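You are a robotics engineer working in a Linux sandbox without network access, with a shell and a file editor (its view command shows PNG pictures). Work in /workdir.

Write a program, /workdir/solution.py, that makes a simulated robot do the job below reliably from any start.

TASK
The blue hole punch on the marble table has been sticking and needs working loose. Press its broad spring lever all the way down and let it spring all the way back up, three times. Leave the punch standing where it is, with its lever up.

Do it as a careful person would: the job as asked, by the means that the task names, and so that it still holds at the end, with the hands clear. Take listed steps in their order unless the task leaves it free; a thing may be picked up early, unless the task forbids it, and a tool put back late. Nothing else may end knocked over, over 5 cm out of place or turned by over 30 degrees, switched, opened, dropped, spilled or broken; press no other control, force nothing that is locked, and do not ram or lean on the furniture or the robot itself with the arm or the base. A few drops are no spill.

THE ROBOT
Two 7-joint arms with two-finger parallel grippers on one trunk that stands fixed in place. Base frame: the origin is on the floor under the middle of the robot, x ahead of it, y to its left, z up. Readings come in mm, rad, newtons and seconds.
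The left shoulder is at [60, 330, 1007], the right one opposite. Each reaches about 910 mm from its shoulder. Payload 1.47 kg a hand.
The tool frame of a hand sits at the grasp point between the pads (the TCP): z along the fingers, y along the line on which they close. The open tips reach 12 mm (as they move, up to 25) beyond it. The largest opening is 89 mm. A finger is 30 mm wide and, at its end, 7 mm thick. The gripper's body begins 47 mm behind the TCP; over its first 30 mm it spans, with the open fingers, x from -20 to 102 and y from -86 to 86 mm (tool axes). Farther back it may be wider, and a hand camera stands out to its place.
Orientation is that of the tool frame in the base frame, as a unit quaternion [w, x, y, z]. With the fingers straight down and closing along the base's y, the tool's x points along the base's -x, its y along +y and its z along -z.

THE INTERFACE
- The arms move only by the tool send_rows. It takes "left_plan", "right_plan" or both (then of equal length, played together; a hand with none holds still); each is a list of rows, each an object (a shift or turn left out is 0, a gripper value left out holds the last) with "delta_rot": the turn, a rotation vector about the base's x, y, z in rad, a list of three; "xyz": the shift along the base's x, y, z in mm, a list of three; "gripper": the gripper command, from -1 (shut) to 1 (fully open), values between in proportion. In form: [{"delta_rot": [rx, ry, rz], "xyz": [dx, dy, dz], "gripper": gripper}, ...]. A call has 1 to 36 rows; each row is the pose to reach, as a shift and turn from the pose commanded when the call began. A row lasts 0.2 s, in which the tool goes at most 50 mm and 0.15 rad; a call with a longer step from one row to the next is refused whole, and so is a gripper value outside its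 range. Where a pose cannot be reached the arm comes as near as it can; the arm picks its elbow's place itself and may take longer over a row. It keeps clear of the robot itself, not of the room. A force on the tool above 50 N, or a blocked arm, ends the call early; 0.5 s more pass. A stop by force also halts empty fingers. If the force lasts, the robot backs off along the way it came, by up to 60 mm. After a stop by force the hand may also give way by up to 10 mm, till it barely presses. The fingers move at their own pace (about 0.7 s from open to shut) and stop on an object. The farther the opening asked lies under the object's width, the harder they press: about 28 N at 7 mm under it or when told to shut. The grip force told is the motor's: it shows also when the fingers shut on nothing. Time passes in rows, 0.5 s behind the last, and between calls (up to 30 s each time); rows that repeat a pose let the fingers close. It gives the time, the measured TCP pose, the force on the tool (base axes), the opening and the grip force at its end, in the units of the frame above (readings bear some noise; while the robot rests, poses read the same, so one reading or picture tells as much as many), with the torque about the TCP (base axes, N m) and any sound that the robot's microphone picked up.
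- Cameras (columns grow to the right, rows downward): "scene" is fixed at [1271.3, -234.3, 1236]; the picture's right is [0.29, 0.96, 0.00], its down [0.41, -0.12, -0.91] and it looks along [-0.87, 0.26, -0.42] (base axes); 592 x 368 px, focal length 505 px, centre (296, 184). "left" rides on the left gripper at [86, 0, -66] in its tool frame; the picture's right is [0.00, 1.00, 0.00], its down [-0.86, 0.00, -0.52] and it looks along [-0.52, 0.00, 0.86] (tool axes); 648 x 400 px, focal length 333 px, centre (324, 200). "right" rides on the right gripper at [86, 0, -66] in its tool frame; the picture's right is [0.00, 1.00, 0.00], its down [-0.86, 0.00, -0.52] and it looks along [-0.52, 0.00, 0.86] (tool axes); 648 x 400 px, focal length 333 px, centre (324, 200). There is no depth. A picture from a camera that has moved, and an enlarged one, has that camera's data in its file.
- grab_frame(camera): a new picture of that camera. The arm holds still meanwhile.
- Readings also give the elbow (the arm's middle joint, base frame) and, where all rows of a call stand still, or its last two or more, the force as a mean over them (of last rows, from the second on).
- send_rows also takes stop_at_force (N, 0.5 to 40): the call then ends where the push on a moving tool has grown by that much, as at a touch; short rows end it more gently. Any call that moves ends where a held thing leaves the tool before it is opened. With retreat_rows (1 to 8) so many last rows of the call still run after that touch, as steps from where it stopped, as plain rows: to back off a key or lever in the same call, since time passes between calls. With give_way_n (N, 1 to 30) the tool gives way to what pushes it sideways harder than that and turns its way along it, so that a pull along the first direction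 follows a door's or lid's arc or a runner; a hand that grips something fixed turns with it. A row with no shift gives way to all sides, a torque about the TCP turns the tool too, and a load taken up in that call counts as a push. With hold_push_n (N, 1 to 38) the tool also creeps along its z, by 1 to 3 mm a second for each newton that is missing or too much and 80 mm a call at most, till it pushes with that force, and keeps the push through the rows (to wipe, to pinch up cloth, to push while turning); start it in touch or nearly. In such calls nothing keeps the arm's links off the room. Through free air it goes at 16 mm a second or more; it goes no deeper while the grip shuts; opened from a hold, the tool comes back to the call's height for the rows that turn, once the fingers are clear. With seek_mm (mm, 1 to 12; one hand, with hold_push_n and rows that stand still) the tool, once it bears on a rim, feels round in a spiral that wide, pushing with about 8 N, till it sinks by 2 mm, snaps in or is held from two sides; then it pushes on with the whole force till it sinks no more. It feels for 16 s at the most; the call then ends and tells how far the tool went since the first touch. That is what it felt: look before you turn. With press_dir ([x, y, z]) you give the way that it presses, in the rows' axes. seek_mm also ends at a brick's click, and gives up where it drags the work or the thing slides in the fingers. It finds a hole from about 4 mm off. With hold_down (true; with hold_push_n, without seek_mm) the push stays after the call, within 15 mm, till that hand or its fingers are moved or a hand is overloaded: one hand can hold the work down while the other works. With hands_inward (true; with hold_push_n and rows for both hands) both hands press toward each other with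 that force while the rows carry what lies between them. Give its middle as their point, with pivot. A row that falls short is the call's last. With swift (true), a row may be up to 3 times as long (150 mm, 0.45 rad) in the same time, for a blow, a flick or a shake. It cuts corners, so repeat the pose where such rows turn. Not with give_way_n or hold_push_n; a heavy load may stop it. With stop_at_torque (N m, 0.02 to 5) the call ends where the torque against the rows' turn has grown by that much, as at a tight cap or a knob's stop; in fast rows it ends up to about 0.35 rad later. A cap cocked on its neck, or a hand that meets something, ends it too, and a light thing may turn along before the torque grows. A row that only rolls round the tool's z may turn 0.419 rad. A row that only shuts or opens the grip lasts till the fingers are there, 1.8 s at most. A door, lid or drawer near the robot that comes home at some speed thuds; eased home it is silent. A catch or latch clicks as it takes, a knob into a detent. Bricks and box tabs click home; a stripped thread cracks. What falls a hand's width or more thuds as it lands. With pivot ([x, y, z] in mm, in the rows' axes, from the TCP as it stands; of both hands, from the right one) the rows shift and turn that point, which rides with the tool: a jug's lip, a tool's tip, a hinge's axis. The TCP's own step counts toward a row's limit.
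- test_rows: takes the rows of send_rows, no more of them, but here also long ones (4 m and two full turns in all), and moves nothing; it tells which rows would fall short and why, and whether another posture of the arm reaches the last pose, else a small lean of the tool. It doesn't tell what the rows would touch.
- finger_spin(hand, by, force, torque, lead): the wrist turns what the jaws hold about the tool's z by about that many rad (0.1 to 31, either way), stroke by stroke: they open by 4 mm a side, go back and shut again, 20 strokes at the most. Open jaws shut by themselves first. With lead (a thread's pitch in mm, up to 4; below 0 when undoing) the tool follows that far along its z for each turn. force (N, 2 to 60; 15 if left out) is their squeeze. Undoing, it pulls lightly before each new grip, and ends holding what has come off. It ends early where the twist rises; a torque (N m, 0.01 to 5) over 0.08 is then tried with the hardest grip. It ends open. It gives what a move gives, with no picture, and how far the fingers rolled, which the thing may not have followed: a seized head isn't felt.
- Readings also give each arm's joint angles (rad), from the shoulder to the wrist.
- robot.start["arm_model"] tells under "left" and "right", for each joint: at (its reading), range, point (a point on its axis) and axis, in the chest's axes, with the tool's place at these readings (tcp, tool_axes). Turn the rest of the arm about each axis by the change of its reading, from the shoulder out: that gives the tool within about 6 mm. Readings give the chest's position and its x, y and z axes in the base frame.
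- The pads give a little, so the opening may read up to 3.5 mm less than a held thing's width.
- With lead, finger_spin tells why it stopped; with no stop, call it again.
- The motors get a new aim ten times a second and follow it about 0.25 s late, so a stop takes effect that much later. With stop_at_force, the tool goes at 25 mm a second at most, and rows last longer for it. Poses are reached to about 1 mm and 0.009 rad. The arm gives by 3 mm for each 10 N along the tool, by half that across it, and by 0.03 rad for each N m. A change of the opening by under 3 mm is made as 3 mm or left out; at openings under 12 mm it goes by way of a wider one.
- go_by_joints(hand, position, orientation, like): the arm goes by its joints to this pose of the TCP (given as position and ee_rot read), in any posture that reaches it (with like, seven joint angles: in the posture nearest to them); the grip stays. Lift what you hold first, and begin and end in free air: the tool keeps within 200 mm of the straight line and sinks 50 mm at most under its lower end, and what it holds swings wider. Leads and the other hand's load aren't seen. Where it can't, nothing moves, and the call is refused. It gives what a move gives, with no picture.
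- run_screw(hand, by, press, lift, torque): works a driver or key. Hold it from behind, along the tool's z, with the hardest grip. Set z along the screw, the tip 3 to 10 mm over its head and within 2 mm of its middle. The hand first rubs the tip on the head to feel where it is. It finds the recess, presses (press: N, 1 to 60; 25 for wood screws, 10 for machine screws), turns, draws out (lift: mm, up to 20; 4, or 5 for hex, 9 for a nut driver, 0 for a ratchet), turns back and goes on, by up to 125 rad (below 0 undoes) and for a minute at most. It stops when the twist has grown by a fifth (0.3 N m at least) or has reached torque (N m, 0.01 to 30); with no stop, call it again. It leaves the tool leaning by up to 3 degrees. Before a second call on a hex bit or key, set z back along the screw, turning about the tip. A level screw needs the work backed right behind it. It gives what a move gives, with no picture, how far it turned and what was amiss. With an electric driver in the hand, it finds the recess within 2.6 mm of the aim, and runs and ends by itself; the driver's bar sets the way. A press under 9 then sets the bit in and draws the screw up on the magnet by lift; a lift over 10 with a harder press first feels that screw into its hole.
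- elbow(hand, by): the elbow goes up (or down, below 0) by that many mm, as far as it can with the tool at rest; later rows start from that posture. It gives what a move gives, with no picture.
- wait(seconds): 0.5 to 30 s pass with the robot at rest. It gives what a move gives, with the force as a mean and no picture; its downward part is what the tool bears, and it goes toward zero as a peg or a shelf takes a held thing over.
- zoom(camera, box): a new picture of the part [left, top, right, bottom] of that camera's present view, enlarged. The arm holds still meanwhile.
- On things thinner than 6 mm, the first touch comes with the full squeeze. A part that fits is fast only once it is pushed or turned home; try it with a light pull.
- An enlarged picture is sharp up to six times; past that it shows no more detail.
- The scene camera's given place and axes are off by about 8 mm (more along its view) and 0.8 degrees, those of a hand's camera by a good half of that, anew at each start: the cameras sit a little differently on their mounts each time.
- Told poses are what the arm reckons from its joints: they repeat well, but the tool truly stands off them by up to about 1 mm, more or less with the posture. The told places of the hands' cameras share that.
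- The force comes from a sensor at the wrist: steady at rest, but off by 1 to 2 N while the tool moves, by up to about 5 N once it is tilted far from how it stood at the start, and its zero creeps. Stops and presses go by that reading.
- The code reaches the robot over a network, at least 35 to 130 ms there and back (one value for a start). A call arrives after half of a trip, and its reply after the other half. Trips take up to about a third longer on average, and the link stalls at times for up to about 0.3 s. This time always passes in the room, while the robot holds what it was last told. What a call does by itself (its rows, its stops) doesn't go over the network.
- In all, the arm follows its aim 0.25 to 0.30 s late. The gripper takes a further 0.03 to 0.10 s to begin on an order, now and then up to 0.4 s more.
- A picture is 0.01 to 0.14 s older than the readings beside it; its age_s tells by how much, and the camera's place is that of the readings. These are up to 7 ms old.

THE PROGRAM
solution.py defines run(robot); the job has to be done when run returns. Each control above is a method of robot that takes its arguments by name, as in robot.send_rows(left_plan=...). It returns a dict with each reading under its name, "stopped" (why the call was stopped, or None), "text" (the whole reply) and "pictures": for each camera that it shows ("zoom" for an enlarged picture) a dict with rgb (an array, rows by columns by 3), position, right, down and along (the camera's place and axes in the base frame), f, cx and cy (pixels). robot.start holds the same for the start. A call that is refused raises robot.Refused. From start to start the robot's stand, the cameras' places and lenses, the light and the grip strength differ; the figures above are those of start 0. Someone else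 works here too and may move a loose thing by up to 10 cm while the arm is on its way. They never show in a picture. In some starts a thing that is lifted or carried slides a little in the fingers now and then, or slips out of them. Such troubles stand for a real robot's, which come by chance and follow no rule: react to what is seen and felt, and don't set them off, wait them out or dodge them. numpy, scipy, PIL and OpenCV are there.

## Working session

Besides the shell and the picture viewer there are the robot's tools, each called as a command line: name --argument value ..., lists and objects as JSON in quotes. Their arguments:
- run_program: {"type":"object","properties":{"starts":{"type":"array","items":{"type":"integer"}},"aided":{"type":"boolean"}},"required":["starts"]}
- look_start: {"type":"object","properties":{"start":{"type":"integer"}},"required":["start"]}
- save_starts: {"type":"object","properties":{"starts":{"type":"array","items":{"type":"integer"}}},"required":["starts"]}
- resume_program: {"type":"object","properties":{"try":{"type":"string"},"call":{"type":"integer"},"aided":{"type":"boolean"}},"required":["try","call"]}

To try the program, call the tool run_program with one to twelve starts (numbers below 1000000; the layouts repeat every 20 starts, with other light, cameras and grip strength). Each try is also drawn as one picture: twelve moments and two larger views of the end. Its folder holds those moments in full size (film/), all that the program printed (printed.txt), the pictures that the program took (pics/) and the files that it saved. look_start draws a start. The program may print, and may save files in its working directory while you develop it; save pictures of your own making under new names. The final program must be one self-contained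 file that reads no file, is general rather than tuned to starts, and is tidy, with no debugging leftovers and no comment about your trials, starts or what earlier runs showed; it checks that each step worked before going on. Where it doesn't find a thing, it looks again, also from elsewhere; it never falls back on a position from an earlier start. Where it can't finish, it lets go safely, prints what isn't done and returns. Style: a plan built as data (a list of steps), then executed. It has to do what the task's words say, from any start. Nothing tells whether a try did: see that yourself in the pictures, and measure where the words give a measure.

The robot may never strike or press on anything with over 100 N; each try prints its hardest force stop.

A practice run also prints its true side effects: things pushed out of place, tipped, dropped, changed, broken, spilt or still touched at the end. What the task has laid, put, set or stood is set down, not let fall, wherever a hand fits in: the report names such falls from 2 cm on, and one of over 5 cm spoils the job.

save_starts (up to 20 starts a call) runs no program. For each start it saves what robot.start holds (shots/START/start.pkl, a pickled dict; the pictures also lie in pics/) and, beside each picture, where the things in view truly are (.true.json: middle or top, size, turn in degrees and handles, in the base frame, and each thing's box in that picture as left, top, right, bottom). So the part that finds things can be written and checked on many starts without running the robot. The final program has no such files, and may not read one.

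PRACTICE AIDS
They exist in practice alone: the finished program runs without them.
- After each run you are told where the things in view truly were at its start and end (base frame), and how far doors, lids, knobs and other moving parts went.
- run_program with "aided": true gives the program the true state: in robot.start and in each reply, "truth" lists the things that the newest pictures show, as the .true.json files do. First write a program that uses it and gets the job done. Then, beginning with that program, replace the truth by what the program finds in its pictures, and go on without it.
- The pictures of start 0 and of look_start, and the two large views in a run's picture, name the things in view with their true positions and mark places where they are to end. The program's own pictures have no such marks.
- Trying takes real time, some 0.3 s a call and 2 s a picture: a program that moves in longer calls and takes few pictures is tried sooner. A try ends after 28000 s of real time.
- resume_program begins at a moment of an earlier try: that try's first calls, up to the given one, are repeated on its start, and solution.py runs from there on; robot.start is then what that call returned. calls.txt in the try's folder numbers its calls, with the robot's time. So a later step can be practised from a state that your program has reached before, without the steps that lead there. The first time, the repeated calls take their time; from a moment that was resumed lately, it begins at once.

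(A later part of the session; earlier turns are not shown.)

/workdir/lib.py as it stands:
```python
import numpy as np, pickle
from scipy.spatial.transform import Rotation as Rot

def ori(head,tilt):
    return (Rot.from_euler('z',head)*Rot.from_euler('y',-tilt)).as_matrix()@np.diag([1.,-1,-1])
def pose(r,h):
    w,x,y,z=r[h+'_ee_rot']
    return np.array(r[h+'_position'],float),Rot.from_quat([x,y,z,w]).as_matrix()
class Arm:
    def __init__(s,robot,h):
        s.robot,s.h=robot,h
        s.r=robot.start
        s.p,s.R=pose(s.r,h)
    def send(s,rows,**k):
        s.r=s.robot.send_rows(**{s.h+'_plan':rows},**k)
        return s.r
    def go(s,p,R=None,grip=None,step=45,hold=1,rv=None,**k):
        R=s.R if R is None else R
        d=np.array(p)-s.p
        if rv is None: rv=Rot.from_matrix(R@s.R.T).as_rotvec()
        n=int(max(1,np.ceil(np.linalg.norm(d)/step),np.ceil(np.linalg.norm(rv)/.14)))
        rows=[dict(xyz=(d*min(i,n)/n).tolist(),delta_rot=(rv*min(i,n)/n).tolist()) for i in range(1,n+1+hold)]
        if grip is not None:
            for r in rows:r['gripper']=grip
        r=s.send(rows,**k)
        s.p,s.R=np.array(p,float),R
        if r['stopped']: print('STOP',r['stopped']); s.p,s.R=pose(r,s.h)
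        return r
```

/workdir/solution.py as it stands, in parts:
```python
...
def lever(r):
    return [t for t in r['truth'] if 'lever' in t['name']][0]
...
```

View /workdir/crop.png

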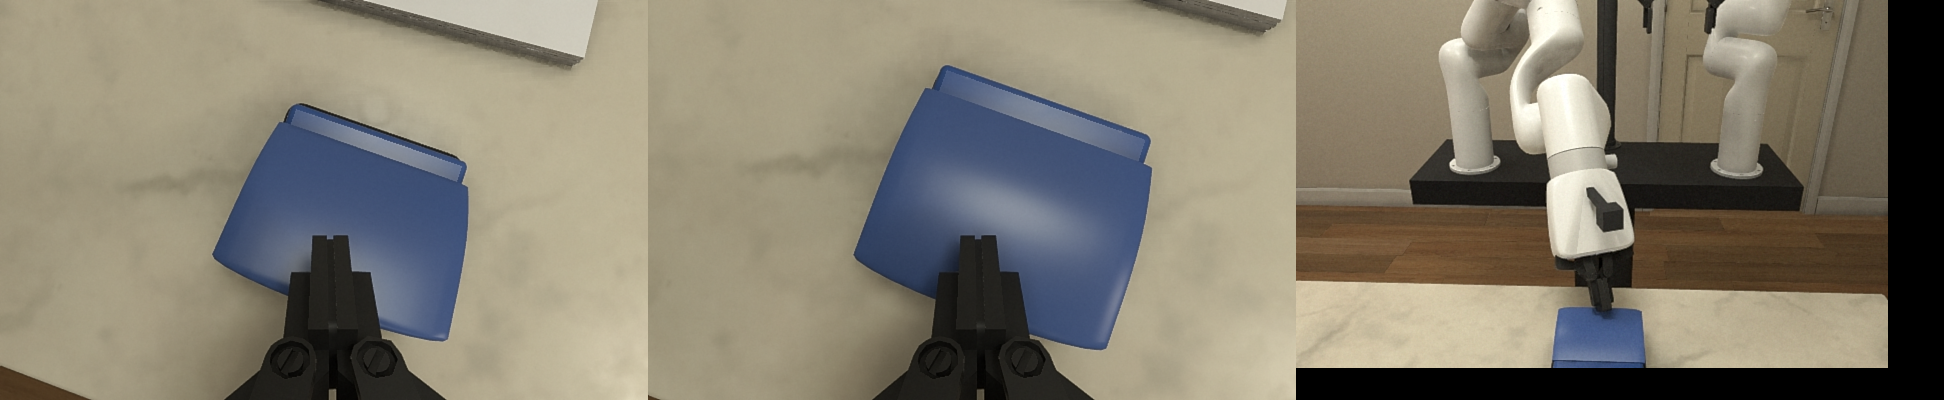

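```bash
cd /workdir; cat > col.py <<'E'
import pickle,numpy as np,cv2,json
from scipy.spatial.transform import Rotation as Rot
from lib import pose
def chroma(rgb):
    im=cv2.GaussianBlur(rgb.astype(np.float32),(0,0),0.8)
    return (im[...,2]-im[...,0])/(im[...,2]+im[...,0]+20)
for i in range(20):
    d=pickle.load(open(f'shots/{i}/start.pkl','rb'))
    out=[]
    for c in ('scene','right','left'):
        p=d['pictures'][c]
        b=[t for t in json.load(open(f'shots/{i}/pics/000_{c}.true.json'))['things'] if 'lever' in t['name']][0]['box']
        ch=chroma(p['rgb'])
        ins=ch[b[1]:b[3],b[0]:b[2]]
        o=ch.copy();o[max(0,b[1]-45):b[3]+25,b[0]-20:b[2]+20]=-1
        out.append(f'{c} in p50 {np.percentile(ins,50):.2f} p85 {np.percentile(ins,85):.2f} out p99.9 {np.percentile(o,99.9):.2f} max {o.max():.2f}')
    P,R=pose(d,'right');p=d['pictures']['right']
    print(i,' | '.join(out),(R.T@(p['position']-P)).round(0),(R.T@p['along']).round(2))
E
python3 col.py
```

```text
0 scene in p50 0.28 p85 0.31 out p99.9 -0.03 max -0.02 | right in p50 0.24 p85 0.26 out p99.9 0.00 max 0.03 | left in p50 0.21 p85 0.24 out p99.9 -0.02 max -0.01 [ 86.  -0. -65.] [-0.52 -0.    0.86]
1 scene in p50 0.17 p85 0.25 out p99.9 -0.05 max -0.03 | right in p50 0.20 p85 0.23 out p99.9 -0.04 max -0.01 | left in p50 0.19 p85 0.23 out p99.9 -0.04 max 0.01 [ 87.  -1. -65.] [-0.52 -0.    0.86]
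2 scene in p50 0.23 p85 0.28 out p99.9 -0.05 max -0.03 | right in p50 0.17 p85 0.21 out p99.9 -0.03 max -0.01 | left in p50 0.19 p85 0.22 out p99.9 -0.00 max -0.00 [ 87.   0. -65.] [-0.52 -0.    0.86]
3 scene in p50 0.34 p85 0.36 out p99.9 0.04 max 0.06 | right in p50 0.26 p85 0.30 out p99.9 0.03 max 0.07 | left in p50 0.22 p85 0.26 out p99.9 -0.00 max 0.00 [ 87.  -1. -65.] [-0.52 -0.    0.86]
4 scene in p50 0.29 p85 0.34 out p99.9 0.03 max 0.04 | right in p50 0.21 p85 0.24 out p99.9 -0.02 max -0.02 | left in p50 0.19 p85 0.23 out p99.9 0.00 max 0.00 [ 87.   0. -65.] [-0.52  0.    0.86]
5 scene in p50 0.27 p85 0.31 out p99.9 0.01 max 0.03 | right in p50 0.22 p85 0.25 out p99.9 -0.00 max 0.03 | left in p50 0.25 p85 0.27 out p99.9 0.03 max 0.04 [ 87.   0. -65.] [-0.52 -0.    0.86]
6 scene in p50 0.22 p85 0.27 out p99.9 -0.02 max -0.00 | right in p50 0.21 p85 0.24 out p99.9 -0.02 max -0.01 | left in p50 0.17 p85 0.23 out p99.9 0.00 max 0.01 [ 86.  -0. -66.] [-0.52 -0.    0.86]
7 scene in p50 0.24 p85 0.29 out p99.9 -0.03 max -0.02 | right in p50 0.31 p85 0.33 out p99.9 0.06 max 0.09 | left in p50 0.22 p85 0.25 out p99.9 -0.02 max -0.00 [ 86.  -0. -65.] [-0.52  0.    0.86]
8 scene in p50 0.21 p85 0.26 out p99.9 -0.02 max -0.01 | right in p50 0.21 p85 0.24 out p99.9 -0.01 max -0.00 | left in p50 0.19 p85 0.23 out p99.9 0.01 max 0.01 [ 87.   0. -65.] [-0.52  0.    0.86]
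9 scene in p50 0.25 p85 0.27 out p99.9 -0.03 max -0.03 | right in p50 0.18 p85 0.21 out p99.9 -0.06 max 0.00 | left in p50 0.19 p85 0.22 out p99.9 0.00 max 0.00 [ 87.   1. -65.] [-0.52  0.    0.86]
10 scene in p50 0.14 p85 0.26 out p99.9 -0.04 max -0.01 | right in p50 0.19 p85 0.22 out p99.9 -0.03 max -0.02 | left in p50 0.22 p85 0.25 out p99.9 -0.00 max -0.00 [ 87.  -0. -65.] [-0.52  0.    0.86]
11 scene in p50 0.14 p85 0.21 out p99.9 -0.05 max -0.03 | right in p50 0.16 p85 0.19 out p99.9 -0.03 max -0.02 | left in p50 0.18 p85 0.21 out p99.9 0.01 max 0.01 [ 87.   0. -65.] [-0.52 -0.    0.86]
12 scene in p50 0.28 p85 0.30 out p99.9 -0.02 max -0.00 | right in p50 0.21 p85 0.24 out p99.9 -0.01 max -0.00 | left in p50 0.18 p85 0.20 out p99.9 0.00 max 0.00 [ 86.  -0. -65.] [-0.52 -0.    0.85]
13 scene in p50 0.31 p85 0.33 out p99.9 0.01 max 0.02 | right in p50 0.26 p85 0.29 out p99.9 0.02 max 0.09 | left in p50 0.28 p85 0.31 out p99.9 0.04 max 0.08 [ 87.  -0. -65.] [-0.52  0.    0.86]
14 scene in p50 0.23 p85 0.29 out p99.9 -0.03 max -0.01 | right in p50 0.20 p85 0.22 out p99.9 -0.01 max 0.02 | left in p50 0.17 p85 0.20 out p99.9 0.00 max 0.00 [ 87.  -0. -65.] [-0.52  0.    0.86]
15 scene in p50 0.18 p85 0.31 out p99.9 0.09 max 0.10 | right in p50 0.19 p85 0.25 out p99.9 -0.06 max -0.04 | left in p50 0.18 p85 0.22 out p99.9 -0.02 max -0.01 [ 87.   0. -65.] [-0.52  0.    0.86]
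16 scene in p50 0.26 p85 0.28 out p99.9 -0.01 max -0.00 | right in p50 0.20 p85 0.23 out p99.9 0.00 max 0.00 | left in p50 0.18 p85 0.22 out p99.9 -0.00 max 0.00 [ 86.  -0. -65.] [-0.52  0.    0.86]
17 scene in p50 0.15 p85 0.22 out p99.9 0.03 max 0.28 | right in p50 0.20 p85 0.23 out p99.9 -0.00 max 0.00 | left in p50 0.19 p85 0.22 out p99.9 0.00 max 0.00 [ 86.  -0. -65.] [-0.51 -0.    0.86]
18 scene in p50 0.34 p85 0.35 out p99.9 0.03 max 0.05 | right in p50 0.20 p85 0.25 out p99.9 -0.02 max -0.01 | left in p50 0.17 p85 0.23 out p99.9 -0.01 max 0.00 [ 87.   1. -65.] [-0.52  0.    0.86]
19 scene in p50 0.31 p85 0.36 out p99.9 0.06 max 0.08 | right in p50 0.27 p85 0.30 out p99.9 0.03 max 0.10 | left in p50 0.25 p85 0.27 out p99.9 0.01 max 0.04 [ 86.  -1. -65.] [-0.52 -0.    0.86]
```

```bash
cd /workdir; cat > fitmodel.py <<'E'
import pickle,numpy as np,cv2,json
from scipy.spatial.transform import Rotation as Rot
from scipy.optimize import least_squares
from lib import pose
def chroma(rgb):
    im=cv2.GaussianBlur(rgb.astype(np.float32),(0,0),0.7)
    l=im.sum(2); w=np.median(im[l>=np.percentile(l,85)],0)
    im=im*(200/w)
    return (im[...,2]-im[...,0])/(im[...,2]+im[...,0]+30)
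for i in range(20):
    d=pickle.load(open(f'shots/{i}/start.pkl','rb'))
    out=[]
    for c in ('scene','right','left'):
        p=d['pictures'][c]
        b=[t for t in json.load(open(f'shots/{i}/pics/000_{c}.true.json'))['things'] if 'lever' in t['name']][0]['box']
        ch=chroma(p['rgb'])
        ins=ch[b[1]:b[3],b[0]:b[2]]
        o=ch.copy();o[max(0,b[1]-45):b[3]+25,b[0]-20:b[2]+20]=-1
        out.append(f'{c} in {np.percentile(ins,50):.2f} {np.percentile(ins,85):.2f} out {np.percentile(o,99.9):.2f} {o.max():.2f}')
    print(i,' | '.join(out))
V=pickle.load(open('runs/003_start1/views.pkl','rb'))
pics=[v['pictures']['zoom'] for v in V[1::2]]
M=np.zeros((1200,648*3,3),np.uint8)
for i,p in enumerate(pics):
    ch=chroma(p['rgb'])
    M[(i//3)*400:(i//3+1)*400,(i%3)*648:(i%3+1)*648]=cv2.applyColorMap(np.clip((ch+.1)*450,0,255).astype(np.uint8),cv2.COLORMAP_JET)
    print(np.percentile(ch[ch>.17],[5,50,95]))
cv2.imwrite('crop.png',cv2.resize(M,None,fx=.6,fy=.6))
E
python3 fitmodel.py
```

```text
0 scene in 0.35 0.37 out 0.06 0.06 | right in 0.28 0.30 out 0.06 0.07 | left in 0.23 0.25 out 0.02 0.02
1 scene in 0.27 0.33 out 0.06 0.07 | right in 0.29 0.32 out 0.07 0.08 | left in 0.29 0.33 out 0.07 0.09
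2 scene in 0.32 0.35 out 0.05 0.08 | right in 0.27 0.30 out 0.08 0.09 | left in 0.25 0.29 out 0.08 0.09
3 scene in 0.35 0.37 out 0.06 0.07 | right in 0.28 0.31 out 0.04 0.07 | left in 0.25 0.29 out 0.05 0.05
4 scene in 0.30 0.34 out 0.05 0.06 | right in 0.28 0.30 out 0.06 0.07 | left in 0.26 0.30 out 0.09 0.09
5 scene in 0.30 0.34 out 0.06 0.07 | right in 0.27 0.30 out 0.06 0.07 | left in 0.26 0.29 out 0.05 0.06
6 scene in 0.28 0.33 out 0.05 0.06 | right in 0.27 0.30 out 0.07 0.08 | left in 0.21 0.26 out 0.06 0.07
7 scene in 0.30 0.35 out 0.05 0.06 | right in 0.30 0.33 out 0.07 0.09 | left in 0.29 0.32 out 0.07 0.09
8 scene in 0.27 0.31 out 0.06 0.06 | right in 0.28 0.30 out 0.08 0.08 | left in 0.24 0.27 out 0.07 0.08
9 scene in 0.34 0.36 out 0.08 0.08 | right in 0.26 0.29 out 0.03 0.10 | left in 0.24 0.27 out 0.08 0.08
10 scene in 0.22 0.33 out 0.06 0.08 | right in 0.29 0.31 out 0.08 0.10 | left in 0.28 0.32 out 0.09 0.09
11 scene in 0.24 0.31 out 0.07 0.09 | right in 0.26 0.29 out 0.09 0.10 | left in 0.25 0.28 out 0.10 0.10
12 scene in 0.34 0.36 out 0.06 0.08 | right in 0.27 0.30 out 0.07 0.08 | left in 0.24 0.26 out 0.08 0.08
13 scene in 0.34 0.35 out 0.05 0.06 | right in 0.27 0.30 out 0.04 0.10 | left in 0.28 0.32 out 0.04 0.07
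14 scene in 0.30 0.35 out 0.06 0.08 | right in 0.28 0.30 out 0.09 0.10 | left in 0.21 0.24 out 0.05 0.05
15 scene in 0.23 0.35 out 0.15 0.16 | right in 0.26 0.30 out 0.01 0.02 | left in 0.24 0.27 out 0.05 0.06
16 scene in 0.32 0.34 out 0.08 0.09 | right in 0.27 0.30 out 0.09 0.09 | left in 0.25 0.29 out 0.09 0.09
17 scene in 0.23 0.31 out 0.14 0.35 | right in 0.26 0.29 out 0.08 0.08 | left in 0.21 0.23 out 0.02 0.03
18 scene in 0.34 0.35 out 0.04 0.06 | right in 0.25 0.29 out 0.05 0.06 | left in 0.21 0.26 out 0.05 0.06
19 scene in 0.32 0.36 out 0.06 0.08 | right in 0.29 0.31 out 0.06 0.11 | left in 0.26 0.28 out 0.03 0.05
[0.22406871 0.33360589 0.35370782]
[0.2149027  0.32998461 0.35924415]
[0.2146144  0.32781903 0.35741614]
[0.18484651 0.30893147 0.35243583]
[0.23250992 0.33835211 0.35670812]
[0.22648958 0.3535257  0.37266886]
[0.23646801 0.36389746 0.39246074]
[0.25932864 0.33217292 0.35031258]
```

View /workdir/crop.png

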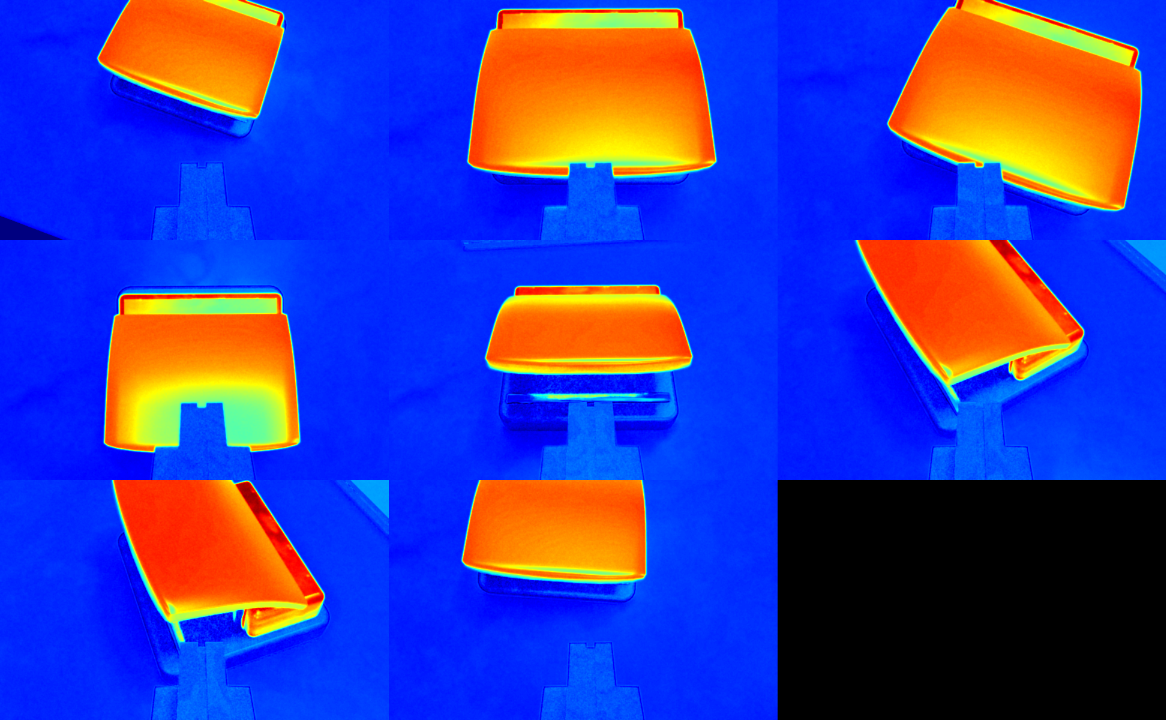

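```bash
cd /workdir; cat > fitmodel.py <<'E'
import pickle,numpy as np,cv2,json
from PIL import Image
from scipy.spatial.transform import Rotation as Rot
from scipy.optimize import least_squares
def chroma(rgb):
    im=cv2.GaussianBlur(rgb.astype(np.float32),(0,0),0.7)
    l=im.sum(2); w=np.median(im[l>=np.percentile(l,85)],0)
    im=im*(200/w)
    return (im[...,2]-im[...,0])/(im[...,2]+im[...,0]+30)
def load(f):
    p={k:np.array(v) for k,v in json.load(open(f[:-4]+'.json')).items()}
    p['rgb']=np.array(Image.open(f).convert('RGB'));return p
A=np.linspace(0,2*np.pi,72,endpoint=False);D=np.c_[np.cos(A),np.sin(A)]
def obs(p,piv):
    m=(chroma(p['rgb'])>.17).astype(np.uint8)
    m=cv2.morphologyEx(m,cv2.MORPH_OPEN,np.ones((2,2)),anchor=(0,0)) if 0 else m
    n,lab,st,c=cv2.connectedComponentsWithStats(m)
    u=proj(p,np.array([piv+[-40,0,25]]),np.zeros(6))[0]
    k=min([k for k in range(1,n) if st[k,4]>500],key=lambda k:np.hypot(*(c[k]-u)))
    ys,xs=np.nonzero(lab==k)
    h=cv2.convexHull(np.c_[xs,ys].astype(np.int32))[:,0]+.5
    return h,(h@D.T).max(0)+.4
def proj(p,X,e):
    C=np.array([p['right'],p['down'],p['along']])
    Y=(X-p['position'])@C.T
    Y=Rot.from_rotvec(e[3:]/300).apply(Y-e[:3])
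    return Y[:,:2]/Y[:,2:]*p['f']+[p['cx'],p['cy']]
names='hw w0 u0 w1 w2 w3 w4 u4 hw4 bow bowz th ub0 ub1 wb zb1 zb0 r'.split()
s0=np.array([55,3,0,19,31,39,43,78,54,3,0,6,-15,25,50,4,-20,3.])
def model(s,ang=0):
    hw,w0,u0,w1,w2,w3,w4,u4,hw4,bow,bowz,th,ub0,ub1,wb,zb1,zb0,r=s
    L=[(u0,hw,w0),(20,hw,w1),(40,hw,w2),(60,hw,w3),(u4,hw4,w4),(u4+1,hw4,w4-th),(u4+1+bow,0,w4-th/2+bowz),(u4+1+bow*.75,hw4/2,w4-th/2+bowz*.75)]
    L=np.array(L);a=np.radians(ang)
    L=np.c_[L[:,0]*np.cos(a)+L[:,2]*np.sin(a),L[:,1],L[:,2]*np.cos(a)-L[:,0]*np.sin(a)]
    B=[]
    for z in (zb1-r,zb0): B+=[(ub0,wb-r,z),(ub0+r,wb,z),(ub1,wb,z)]
    B+=[(ub0+r,wb-r,zb1)]
    V=np.vstack([L,B]);V=np.vstack([V,V*[1,-1,1]])
    return V*[-1,1,1]
views=[]
V=pickle.load(open('runs/003_start1/views.pkl','rb'))
piv=np.array([789.,0,794])
for i,v in enumerate(V[1::2]):
    if i not in (5,6): views.append((v['pictures']['zoom'],piv,0,0,1.))
views.append((load('runs/004_start1/pics/031_right.png'),piv,0,0,2.))
views.append((load('runs/004_start1/pics/057_right.png'),piv,16,0,2.))
g=1
for i in (5,9,13,15,16,17,18,10,7):
    d=pickle.load(open(f'shots/{i}/start.pkl','rb'))
    t=json.load(open(f'shots/{i}/pics/000_scene.true.json'))['things'][0]
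    views.append((d['pictures']['scene'],np.array(t['pivot']),0,g,1.));g+=1
O=[obs(v[0],v[1]) for v in views]
def res(x,split=False):
    s=x[:len(s0)];E=x[len(s0):].reshape(-1,6);out=[]
    for (p,piv,ang,g,w),(h,sup) in zip(views,O):
        U=proj(p,model(s,ang)+piv,E[g]);S=U@D.T;k=S.argmax(0);r=S.max(0)-sup
        H,W=p['rgb'].shape[:2];u=U[k]
        hid=(u[:,0]<2)|(u[:,0]>W-2)|(u[:,1]<2)|(u[:,1]>H-2)
        if g==0: hid|=(abs(u[:,0]-330*0-W/2-p['f']*.018)<p['f']*.14)&(u[:,1]>200+p['f']*.09)
        out.append(w*np.where(hid,np.minimum(r,0),r))
    if split:return out
    return np.concatenate(out+[(s-s0)*.1,(E/[3,3,4,2,2,2]).ravel()*2])
x=np.r_[s0,np.zeros(6*g)]
S=least_squares(res,x,loss='soft_l1')
print(dict(zip(names,S.x.round(1).tolist())));print(S.x[len(s0):].reshape(-1,6).round(1))
print([round(float(np.sqrt(np.mean(r**2))),2) for r in res(S.x,True)])
print(model(S.x[:len(s0)])[:15].round(1).tolist())
M=np.zeros((400*3,648*4,3),np.uint8)
for i,(p,piv,ang,g,w) in enumerate(views[:12]):
    im=p['rgb'][...,::-1].copy()
    for u in proj(p,model(S.x[:len(s0)],ang)+piv,S.x[len(s0):].reshape(-1,6)[g]): cv2.circle(im,tuple(np.int32(u)),2,(0,0,255),-1)
    M[(i//4)*400:(i//4)*400+im.shape[0],(i%4)*648:(i%4)*648+im.shape[1]]=im
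cv2.imwrite('crop.png',cv2.resize(M,None,fx=.7,fy=.7,interpolation=cv2.INTER_AREA))
E
python3 fitmodel.py
```

```text
{'hw': 53.8, 'w0': 4.7, 'u0': -2.2, 'w1': 21.2, 'w2': 29.4, 'w3': 35.4, 'w4': 37.5, 'u4': 70.1, 'hw4': 53.0, 'bow': 6.6, 'bowz': 0.5, 'th': 4.3, 'ub0': -16.1, 'ub1': 25.3, 'wb': 50.8, 'zb1': 3.8, 'zb0': -15.9, 'r': 2.0}
[[ -2.9   0.9  -0.7   1.9   0.6  -1.8]
 [ -0.5   1.3  -3.6   2.4   0.2  -1. ]
 [ -3.8  -0.4  -9.   -0.6   1.    0. ]
 [  1.4   2.1   5.7   3.4  -0.2   0.3]
 [  1.1  -1.5  -0.3  -5.7  -0.4  -0.2]
 [ -2.4   1.   -1.8   4.    0.2  -0.1]
 [  7.    1.2 -13.9   3.1  -0.8   0.1]
 [  3.   -0.7   1.4  -1.2  -3.7   0.8]
 [  1.4  -1.6 -12.2  -2.1  -0.   -0.8]
 [  0.2   1.3  -3.4   8.   -0.   -1.2]]
[0.78, 1.01, 0.97, 0.67, 1.49, 1.61, 1.36, 1.49, 0.55, 0.45, 0.56, 0.27, 0.55, 0.45, 0.39, 0.58, 0.59]
[[2.2, 53.8, 4.7], [-20.0, 53.8, 21.2], [-40.0, 53.8, 29.4], [-60.0, 53.8, 35.4], [-70.1, 53.0, 37.5], [-71.1, 53.0, 33.2], [-77.7, 0.0, 35.9], [-76.0, 26.5, 35.8], [16.1, 48.8, 1.9], [14.1, 50.8, 1.9], [-25.3, 50.8, 1.9], [16.1, 48.8, -15.9], [14.1, 50.8, -15.9], [-25.3, 50.8, -15.9], [14.1, 48.8, 3.8]]
```

View /workdir/crop.png

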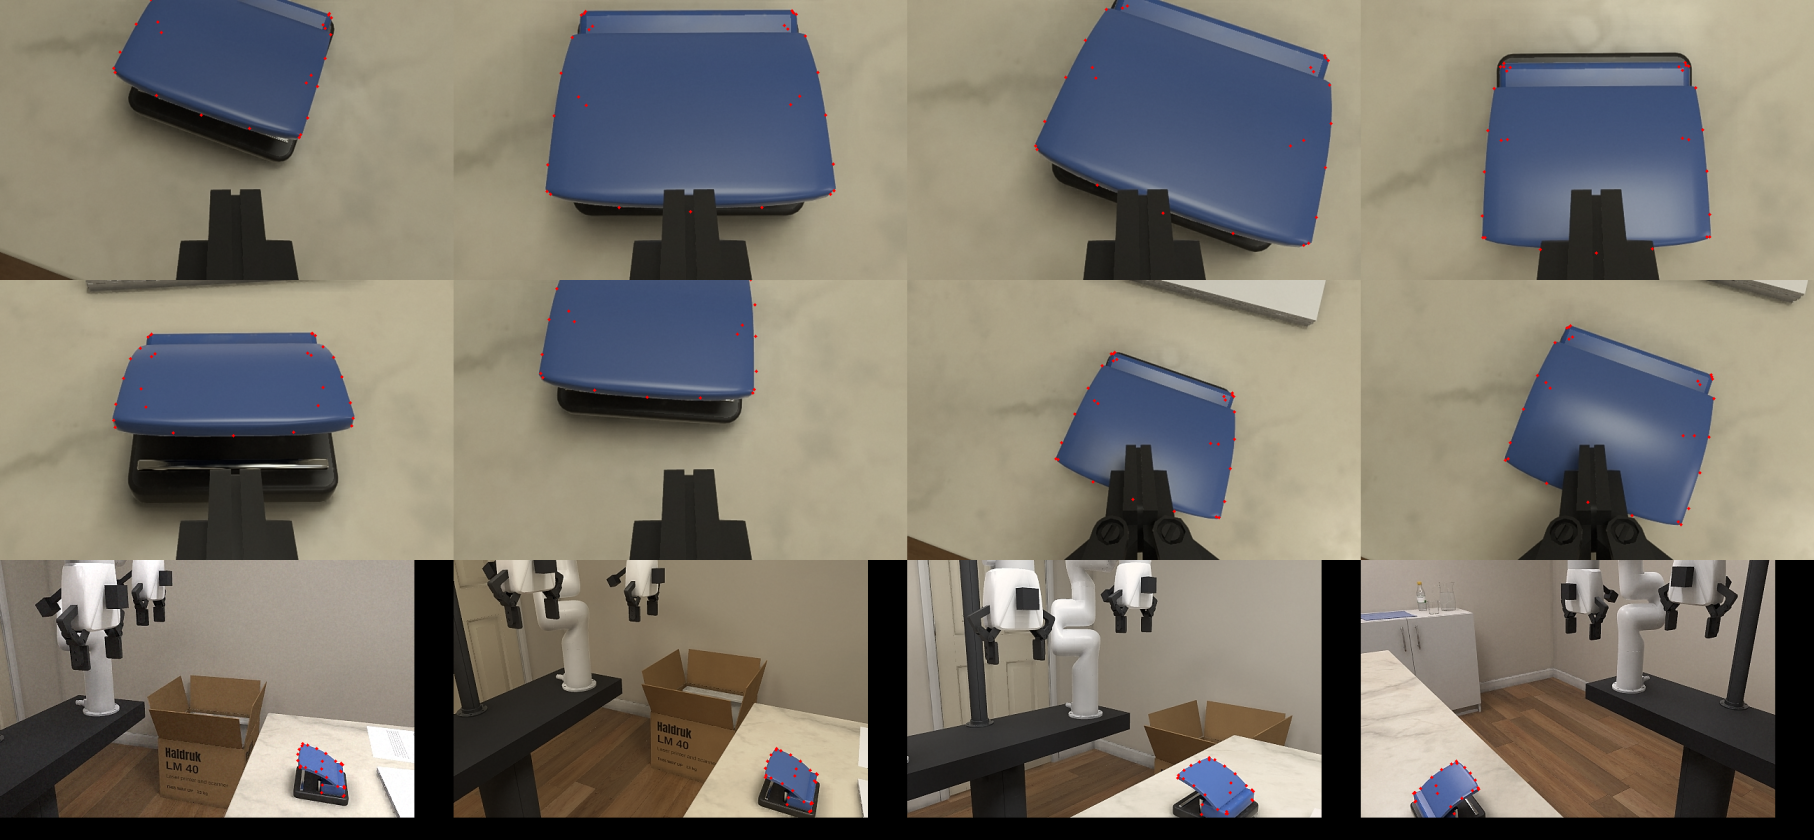

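```bash
cd /workdir; cat > main.py <<'E'
"""Work a hole punch loose: press its lever fully down and let it spring up, three times.

The punch is found by its blue outline. One hand then presses near the lever's free end
with shut fingertips, feels for the hard stop, lifts off and looks whether the lever is up.
Lengths are in mm, angles in rad, forces in N.
"""
from itertools import combinations

import cv2
import numpy as np
from scipy.optimize import least_squares
from scipy.spatial.transform import Rotation

PRESSES = 3
ATTEMPTS = 4
UP = np.array([0.0, 0.0, 1.0])

# The punch's own frame: origin in the middle of the hinge, x toward the lever's free end, z up.
# The points outline one half of its blue parts, with the lever up.
LEVER_HALF = [(-2.2, 53.8, 4.7), (20, 53.8, 21.2), (40, 53.8, 29.4), (60, 53.8, 35.4),
              (70.1, 53, 37.5), (71.1, 53, 33.2), (76, 26.5, 35.8), (77.7, 0, 35.9)]
BLOCK_HALF = [(-16.1, 48.8, 1.9), (-14.1, 50.8, 1.9), (-14.1, 48.8, 3.8), (25.3, 50.8, 1.9),
              (-16.1, 48.8, -15.9), (-14.1, 50.8, -15.9), (25.3, 50.8, -15.9)]
LEVER, BLOCK = (np.vstack([half, np.multiply(half, (1, -1, 1))]) for half in (LEVER_HALF, BLOCK_HALF))
MIDDLE = np.array([35.0, 0.0, 22.0])
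PRESS_POINT = np.array([60.0, 0.0, 37.0])   # over the base, so that the punch cannot tip
LEVER_TRAVEL = np.radians(16)
LEVER_UP_WITHIN = np.radians(2.5)

# The hand works with its camera on top. These points are in the tool frame.
FINGERTIP = np.array([-15.0, 0.0, 25.0])    # lower edge of the shut fingers
WRIST = np.array([-76.0, 0.0, -247.0])
EASY_REACH = 600.0                          # shoulder to wrist, with the elbow still bent
LEANS = np.radians(np.arange(15, 66, 5))

VIEW_DISTANCE = 170.0
HOVER = 22.0
TOUCH_FORCE = 2.5
FIRM_FORCE = 20.0
MOST_FORCE = 34.0
PUSH_STEP = 4.0
SIDE_GIVE = 0.9                             # mm for each N of sideways force

BLUENESS = 0.17
FIT_WITHIN = 1.5                            # mean misfit of the outline, mm
BEARINGS = np.array([(np.cos(a), np.sin(a)) for a in np.radians(np.arange(0, 360, 5))])
SEARCH_TURNS = [(0.3, 0.0), (0.3, 0.5), (0.3, -0.5)]    # lean and heading of both hands


class StepFailed(Exception):
    """A step did not have the effect that it should have."""


def turn(axis, angle):
    return Rotation.from_euler(axis, angle).as_matrix()


def rotation_between(start, end):
    return Rotation.from_matrix(end @ start.T).as_rotvec()


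# ---------------------------------------------------------------- seeing

class Punch:
    """Place and heading of the hinge, and the angle by which the lever is down."""

    def __init__(self, x, y, z, heading, angle):
        self.hinge = np.array([x, y, z], float)
        self.heading, self.angle = heading, angle
        self.axes = turn("z", heading)

    def to_base(self, points):
        return points @ self.axes.T + self.hinge

    def to_own(self, point):
        return (point - self.hinge) @ self.axes

    def blue_points(self):
        return self.to_base(np.vstack([LEVER @ turn("y", self.angle).T, BLOCK]))


class View:
    """A picture's camera and its blue patches. Picture points are in focal lengths from the centre."""

    def __init__(self, picture):
        self.position = np.array(picture["position"], float)
        self.axes = np.array([picture["right"], picture["down"], picture["along"]], float)
        rgb, centre, f = picture["rgb"], np.array([picture["cx"], picture["cy"]]), picture["f"]
        self.low, self.high = (2 - centre) / f, (np.array(rgb.shape[1::-1]) - 2 - centre) / f
        self.patches = [(pixels + 0.5 - centre) / f for pixels in blue_patches(rgb)]

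    def project(self, points):
        local = (points - self.position) @ self.axes.T
        return local[..., :2] / local[..., 2:]

    def ray(self, point):
        direction = np.append(point, 1.0) @ self.axes
        return direction / np.linalg.norm(direction)

    def depth(self, point):
        return (point - self.position) @ self.axes[2]

    def size(self, patch, point):
        """The patch's longest extent if it lies at this point."""
        return np.ptp(patch @ BEARINGS.T, axis=0).max() * self.depth(point)

    def hidden(self, points):
        """Which points of a hand camera's picture are outside it or may be behind the shut fingers."""
        x, y = points.T
        outside = ((points < self.low) | (points > self.high)).any(axis=1)
        return outside | ((y > 0.03) & (np.abs(x) < 0.12 + 0.4 * y))


def blue_patches(rgb):
    """The pixels of each blue patch, with the colour cast taken out by the brightest parts."""
    image = cv2.GaussianBlur(np.asarray(rgb, np.float32), (0, 0), 0.7)
    brightness = image.sum(axis=2)
    white = np.median(image[brightness >= np.percentile(brightness, 85)], axis=0)
    red, _, blue = np.moveaxis(image * 200 / np.maximum(white, 1), 2, 0)
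    mask = ((blue - red) / (blue + red + 30) > BLUENESS).astype(np.uint8)
    mask = cv2.morphologyEx(mask, cv2.MORPH_CLOSE, np.ones((3, 3), np.uint8))
    count, labels, stats, _ = cv2.connectedComponentsWithStats(mask)
    return [np.argwhere(labels == k)[:, ::-1] for k in range(1, count) if stats[k, cv2.CC_STAT_AREA] >= 60]


def triangulate(views, shoulders):
    """The middle of a punch-sized blue thing near the robot that two cameras see, or None."""
    found = []
    for pair in combinations(views, 2):
        for patches in [(a, b) for a in pair[0].patches for b in pair[1].patches]:
            rays = np.array([view.ray(patch.mean(axis=0)) for view, patch in zip(pair, patches)])
            spread = np.linalg.norm(np.cross(*rays))
            lengths = np.linalg.lstsq(rays.T * [1, -1], pair[1].position - pair[0].position, rcond=None)[0]
            ends = [view.position + length * ray for view, length, ray in zip(pair, lengths, rays)]
            point, miss = np.mean(ends, axis=0), np.linalg.norm(ends[0] - ends[1])
            sizes = [view.size(patch, point) for view, patch in zip(pair, patches)]
            near = min(np.linalg.norm(point - shoulder) for shoulder in shoulders) < 1100
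            if spread > 0.2 and miss < 60 and near and min(sizes) > 30 and 75 < max(sizes) < 190:
                found.append((spread * min(sizes) / (miss + 30), point))
    return max(found, key=lambda item: item[0])[1] if found else None


def nearest_patch(view, point):
    """The blue patch of a likely size that lies nearest to where this point shows, or None."""
    likely = [patch for patch in view.patches if 60 < view.size(patch, point) < 260]
    return min(likely, key=lambda patch: np.linalg.norm(patch.mean(axis=0) - view.project(point)), default=None)


def fit_punch(view, patch, guess, keep_height):
    """Match the model's outline to the patch, bearing by bearing. Gives the punch and its misfit."""
    seen = (patch @ BEARINGS.T).max(axis=0)
    scale = view.depth(guess.to_base(MIDDLE))

    def gaps(values):
        points = view.project(Punch(*values).blue_points())
        reach = points @ BEARINGS.T
        gap = (reach.max(axis=0) - seen) * scale
        hidden = view.hidden(points[reach.argmax(axis=0)])
        return np.where(hidden, np.minimum(gap, 0), gap), hidden

    def residuals(values):
        leaning = (values[2] - guess.hinge[2]) * 2 if keep_height else values[4] * 30
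        return np.append(gaps(values)[0], leaning)

    best = least_squares(residuals, [*guess.hinge, guess.heading, guess.angle], loss="soft_l1",
                         x_scale=[1, 1, 1, 0.02, 0.02], max_nfev=40).x
    gap, hidden = gaps(best)
    return Punch(*best), np.abs(gap).sum() / (~hidden).sum() if hidden.mean() < 0.5 else np.inf


# ---------------------------------------------------------------- moving

class Hand:
    def __init__(self, robot, side):
        self.robot, self.side = robot, side
        self.read(robot.start)
        model = robot.start["arm_model"][side]
        chest_axes = np.array(robot.start["chest axes"])
        self.shoulder = robot.start["chest position"] + np.array(model["point"][0]) @ chest_axes
        self.home = (self.position, self.axes)
        # Halfway through the roll that brings the camera on top, turned where the wrist has room.
        roll = -np.sign(model["at"][6]) * np.sign(model["axis"][6][2]) * np.pi / 2
        outward = np.array([0.0, 50.0 * np.sign(self.shoulder[1]), 0.0])
        self.halfway = (self.position + outward, turn("z", roll) @ self.axes)

    def read(self, reply):
        w, x, y, z = reply[f"{self.side}_ee_rot"]
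        self.axes = Rotation.from_quat([x, y, z, w]).as_matrix()
        self.position = np.array(reply[f"{self.side}_position"], float)
        self.force = np.array(reply.get(f"{self.side}_mean force", reply[f"{self.side}_force"]), float)
        self.gap = reply[f"{self.side}_finger_gap"]

    @property
    def tip(self):
        return self.position + self.axes @ FINGERTIP

    def send(self, rows, **options):
        """Play these rows; tells why they were stopped, or None."""
        reply = self.robot.send_rows(**{f"{self.side}_plan": rows}, **options)
        self.read(reply)
        return reply["stopped"]

    def follow(self, shifts, **options):
        return self.send([{"xyz": shift.tolist()} for shift in shifts], **options)

    def move(self, position, axes):
        """Go through free air with shut fingers, settle, and check the arrival."""
        for _ in range(2):
            shift, rotation = position - self.position, rotation_between(self.axes, axes)
            count = int(np.ceil(max(np.linalg.norm(shift) / 35, np.linalg.norm(rotation) / 0.12, 1)))
            parts = [*np.linspace(0, 1, min(count, 34) + 1)[1:], 1.0, 1.0]
            stopped = self.send([{"xyz": (shift * part).tolist(), "delta_rot": (rotation * part).tolist(),
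                                  "gripper": -1} for part in parts])
            if (np.linalg.norm(position - self.position) < 4
                    and np.linalg.norm(rotation_between(self.axes, axes)) < 0.05):
                return
            if stopped:
                break
        raise StepFailed(f"the {self.side} hand did not get to {position.round()} ({stopped or 'out of reach'})")

    def attitude(self, point):
        """Tool axes that aim away from the shoulder, as upright as the reach to this point allows."""
        offset = point - self.shoulder
        facing = turn("z", np.arctan2(offset[1], offset[0]))
        options = [facing @ turn("y", -lean) @ np.diag([1.0, -1.0, -1.0]) for lean in LEANS]
        return min(options, key=lambda axes: max(np.linalg.norm(offset + axes @ (WRIST - FINGERTIP)), EASY_REACH))


# ---------------------------------------------------------------- the steps

class Job:
    def __init__(self, robot):
        self.robot = robot
        self.hands = [Hand(robot, side) for side in ("left", "right")]
        self.start_views = [View(picture) for picture in robot.start["pictures"].values()]
        self.hand = None        # the hand that is out over the table
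        self.spot = None        # rough middle of the punch
        self.punch = None
        self.free_force = None
        self.trail = []         # shifts commanded since the fingertip met the lever

    def look(self, camera):
        return View(self.robot.grab_frame(camera=camera)["pictures"][camera])

    def look_with_all(self):
        return [self.look(camera) for camera in ("scene", "left", "right")]

    def find(self):
        """Place the punch roughly from afar, turning the hands' cameras about if it doesn't show."""
        shoulders = [hand.shoulder for hand in self.hands]
        self.spot = triangulate(self.start_views or self.look_with_all(), shoulders)
        self.start_views = None
        for lean, heading in SEARCH_TURNS:
            if self.spot is not None:
                return
            for hand in self.hands:
                hand.move(hand.home[0], turn("z", heading) @ turn("y", -lean) @ hand.home[1])
            self.spot = triangulate(self.look_with_all(), shoulders)
        if self.spot is None:
            raise StepFailed("no blue punch is in sight")

    def reach_out(self):
        self.hand = min(self.hands, key=lambda hand: np.linalg.norm(self.spot - hand.shoulder))
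        self.hand.move(*self.hand.halfway)

    def stand_off(self, distance):
        axes = self.hand.attitude(self.spot)
        self.hand.move(self.spot - axes[:, 2] * distance, axes)

    def survey(self):
        """Measure the punch's place, height and heading from above, following it if it is off centre."""
        distance = VIEW_DISTANCE
        for _ in range(5):
            self.stand_off(distance)
            view = self.look(self.hand.side)
            patch = nearest_patch(view, self.spot)
            if patch is None:
                distance = VIEW_DISTANCE + 110
                continue
            ray = view.ray(patch.mean(axis=0))
            self.spot = view.position + ray * (self.spot[2] - view.position[2]) / ray[2]
            guesses = [Punch(*(self.spot - turn("z", heading) @ MIDDLE), heading, 0.0)
                       for heading in np.radians(np.arange(0, 360, 45))]
            punch, misfit = min((fit_punch(view, patch, guess, keep_height=False) for guess in guesses),
                                key=lambda fit: fit[1])
            if misfit < FIT_WITHIN:
                self.punch, self.spot = punch, punch.to_base(MIDDLE)
                aside = np.linalg.norm(np.cross(self.spot - self.hand.position, self.hand.axes[:, 2]))
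                if distance == VIEW_DISTANCE and aside < 40:
                    return
            distance = VIEW_DISTANCE
        raise StepFailed("the punch's outline could not be measured")

    def track(self):
        """Bring the punch's place and lever angle up to date; tells whether it was recognised."""
        view = self.look(self.hand.side)
        patch = nearest_patch(view, self.spot)
        if patch is None:
            return False
        punch, misfit = fit_punch(view, patch, self.punch, keep_height=True)
        if misfit >= FIT_WITHIN:
            return False
        self.punch, self.spot = punch, punch.to_base(MIDDLE)
        return True

    def hover_point(self):
        return self.punch.to_base(PRESS_POINT) + HOVER * UP

    def hover(self):
        """Hold the fingertip over the press point, until a picture from there agrees."""
        for _ in range(4):
            target = self.hover_point()
            if np.linalg.norm(target - self.hand.tip) > 3:
                axes = self.hand.attitude(target - 2 * HOVER * UP)
                self.hand.move(target - axes @ FINGERTIP, axes)
            if not self.track():
                self.survey()
            elif np.linalg.norm(self.hover_point() - self.hand.tip) < 6:
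                return
        raise StepFailed("the fingertip did not get over the lever")

    def confirm_up(self):
        for _ in range(3):
            if self.punch.angle < LEVER_UP_WITHIN:
                return
            self.robot.wait(seconds=2)
            if not self.track():
                self.survey()
        raise StepFailed(f"the lever stays {np.degrees(self.punch.angle):.0f} degrees down")

    def touch(self):
        """Sink till the fingertip meets the lever, and see that it rests on the right spot."""
        if self.hand.gap > 5:
            raise StepFailed("the fingers are not shut")
        self.hand.read(self.robot.wait(seconds=0.5))
        self.free_force = self.hand.force
        if not self.hand.follow([-depth * UP for depth in np.arange(2, HOVER + 17, 2)], stop_at_force=TOUCH_FORCE):
            raise StepFailed("the fingertip met nothing")
        if not self.track() or (np.abs(self.punch.to_own(self.hand.tip) - PRESS_POINT) > (10, 25, 12)).any():
            raise StepFailed("the fingertip is not on the lever's end")

    def push(self):
        """Press along the lever's way, yielding sideways, till more force brings no more travel."""
        hand = self.hand
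        chord = self.punch.axes @ (turn("y", LEVER_TRAVEL) @ PRESS_POINT - PRESS_POINT)
        step, drop = chord * PUSH_STEP / np.linalg.norm(chord), -chord[2]
        top, force, sunk = hand.tip[2], np.zeros(3), 0.0
        while np.linalg.norm(force) < MOST_FORCE and sunk < 1.5 * drop and len(self.trail) < 20:
            shift = step + SIDE_GIVE * force * (1, 1, 0)
            if hand.follow([shift] * 3):
                break
            self.trail.append(shift)
            advance, sunk = top - hand.tip[2] - sunk, top - hand.tip[2]
            force = hand.force - self.free_force
            if force[2] > FIRM_FORCE and advance < 0.2 * PUSH_STEP and sunk > 0.75 * drop:
                return
        raise StepFailed(f"no end stop was felt ({sunk:.0f} mm down at {force[2]:.0f} N)")

    def release(self):
        """Go back the way of the press and lift off, so that the spring raises the lever."""
        if self.trail:
            shifts = [-shift for shift in reversed(self.trail)] + [HOVER / 2 * UP] * 2 + [0 * UP] * 2
            self.trail = []
            self.hand.follow(np.cumsum(shifts, axis=0))

    def withdraw(self):
        """Let go and take the working hand back to where it began."""
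        if self.hand is not None:
            self.release()
            self.hand.follow([height * UP for height in (20, 40, 60)])
            self.hand.move(*self.hand.halfway)
            self.hand.move(*self.hand.home)
            self.hand = None


def build_plan():
    """The job as a list of (what is achieved, its steps, the steps that come before another attempt)."""
    locate = [Job.find, Job.reach_out, Job.survey, Job.hover]
    start_over = [Job.withdraw, *locate]
    plan = [("finding the punch", locate, [Job.withdraw])]
    for number in range(1, PRESSES + 1):
        plan.append((f"press {number} down", [Job.touch, Job.push], start_over))
        plan.append((f"press {number} back up", [Job.release, Job.hover, Job.confirm_up], start_over))
    plan.append(("hand clear, lever up", [Job.survey, Job.confirm_up], start_over))
    return plan


def achieve(job, title, steps, recovery):
    for attempt in range(ATTEMPTS):
        try:
            for step in (recovery if attempt else []) + steps:
                step(job)
            return True
        except (StepFailed, job.robot.Refused) as trouble:
            print(f"{title}: {trouble}")
    return False


def run(robot):
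    job = Job(robot)
    plan = build_plan()
    for index, stage in enumerate(plan):
        if not achieve(job, *stage):
            achieve(job, "letting go", [Job.withdraw], [])
            print("Not done:", "; ".join(title for title, _, _ in plan[index:]))
            return
    print(f"Done: the lever went down and up {PRESSES} times.")
E
cat > dbg.py <<'E'


# ---- development log
import pickle, time
np.set_printoptions(suppress=True, precision=1, linewidth=200)
_LOG = []
_fit = fit_punch
def fit_punch(view, patch, guess, keep_height):
    p, m = _fit(view, patch, guess, keep_height)
    if keep_height or m < 1.5:
        print("  fit", keep_height, p.hinge, "head %.1f ang %.2f misfit %.2f" % (np.degrees(p.heading) % 360, np.degrees(p.angle), m))
    return p, m
_send = Hand.send
def send(self, rows, **o):
    reply = self.robot.send_rows(**{f"{self.side}_plan": rows}, **o)
    self.read(reply)
    extra = [l for l in reply["text"].split("\n") if "heard" in l or "reach" in l]
    print("  t%.1f" % reply["time_s"], self.side, "tip", self.tip, "F", self.force, "lean %.0f" % np.degrees(np.arccos(-self.axes[2, 2])), "q", np.array(reply[self.side + "_joint angles"]), (reply["stopped"] or "")[:60], extra, [(t["now"], t["pivot"]) for t in reply.get("truth", []) if "now" in t])
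    return reply["stopped"]
Hand.send = send
def _wrap(name):
    f = getattr(Job, name)
    def g(self):
        print(name); t = time.process_time(); r = f(self)
        if name == "find": print("  spot", self.spot)
        if name == "survey": print("  cpu", time.process_time() - t)
        return r
    setattr(Job, name, g)
for _n in "find reach_out survey hover confirm_up touch push release withdraw".split(): _wrap(_n)
E
cat > t_coarse.py <<'E'
import pickle,json,numpy as np,time
from main import *
sh=[np.array([60,330,1007.]),np.array([60,-330,1007.])]
for i in range(20):
    d=pickle.load(open(f'shots/{i}/start.pkl','rb'))
    t=np.array(json.load(open(f'shots/{i}/pics/000_scene.true.json'))['things'][0]['centre'])
    V=[View(p) for p in d['pictures'].values()]
    f=lambda v:(lambda s:None if s is None else (s-t).round())(triangulate(v,sh))
    print(i,[len(v.patches) for v in V],f(V),[f(list(p)) for p in combinations(V,2)])
E
python3 t_coarse.py; cat main.py dbg.py > solution.py
```

```text
0 [1, 1, 2] [-15.   0.  -9.] [array([-15.,   0.,  -9.]), array([-7.,  3., -5.]), array([  2.,   7., -13.])]
1 [1, 1, 1] [-7. -1. -5.] [array([-7., -8., -8.]), array([-7., -1., -5.]), array([ 16.,  -6., -25.])]
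2 [1, 1, 1] [  3.  15. -13.] [array([ 10., -15., -10.]), array([  3.,  15., -13.]), array([ 87.,  -6., -70.])]
3 [1, 1, 1] [-5.  1. -6.] [array([-10.,  -4., -12.]), array([-5.,  1., -6.]), array([ 12.,  -3., -23.])]
4 [1, 1, 1] [ 9. -7. -6.] [array([ 9., -7., -6.]), array([  8.,   1., -11.]), array([ 30.,   4., -25.])]
5 [1, 1, 1] [ 10.  -4. -11.] [array([  8., -35.,  -0.]), array([ 10.,  -4., -11.]), array([ 59., -21., -49.])]
6 [1, 1, 1] [-5.  5. -8.] [array([-5.,  5., -8.]), array([ 2., 28., -9.]), array([ 83.,  22., -65.])]
7 [1, 1, 1] [-0. -1. -4.] [array([ -1., -16.,  -4.]), array([-0., -1., -4.]), array([ 39.,  -7., -34.])]
8 [1, 1, 1] [  4. -10. -11.] [array([  4., -10., -11.]), array([ 12.,   4., -16.]), array([ 49.,   8., -49.])]
9 [1, 1, 2] [ 16.   4. -16.] [array([ 16.,   4., -16.]), array([ 14.,   0., -18.]), array([  5.,   2., -13.])]
10 [1, 1, 2] [ 15.   7. -13.] [array([ 15.,   7., -13.]), array([ 13.,   1., -15.]), array([ 4.,  4., -6.])]
11 [1, 1, 1] [ 3. 11. -4.] [array([ 4.,  6., -4.]), array([ 3., 11., -4.]), array([ 20.,   5., -16.])]
12 [1, 1, 1] [ -3.   1. -10.] [array([ -3.,   1., -10.]), array([ 0., -0., -5.]), array([-3., -3., -8.])]
13 [1, 1, 1] [  5.  18. -15.] [array([ 14., -17.,  -8.]), array([  5.,  18., -15.]), array([ 64.,  -3., -56.])]
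14 [1, 1, 1] [ -3. -10. -13.] [array([ -3., -10., -13.]), array([  2.,   2., -14.]), array([ 40.,   2., -39.])]
15 [1, 1, 1] [ 17.   7. -19.] [array([ 17.,   7., -19.]), array([ 15.,   0., -24.]), array([  2.,   3., -13.])]
16 [1, 1, 2] [12.  9. -9.] [array([ 14., -22.,  -7.]), array([12.,  9., -9.]), array([ 54., -12., -43.])]
17 [1, 1, 1] [ 11. -18. -15.] [array([10., -7., -8.]), array([ 11., -18., -15.]), array([ -8., -10.,  -4.])]
18 [1, 1, 1] [  8. -18. -12.] [array([  8., -18., -12.]), array([ -2.,  17., -16.]), array([ 71.,   1., -53.])]
19 [1, 1, 1] [-12.  -3.  -5.] [array([-13.,  -4.,  -8.]), array([-12.,  -3.,  -5.]), array([ -8.,  -5., -10.])]
```

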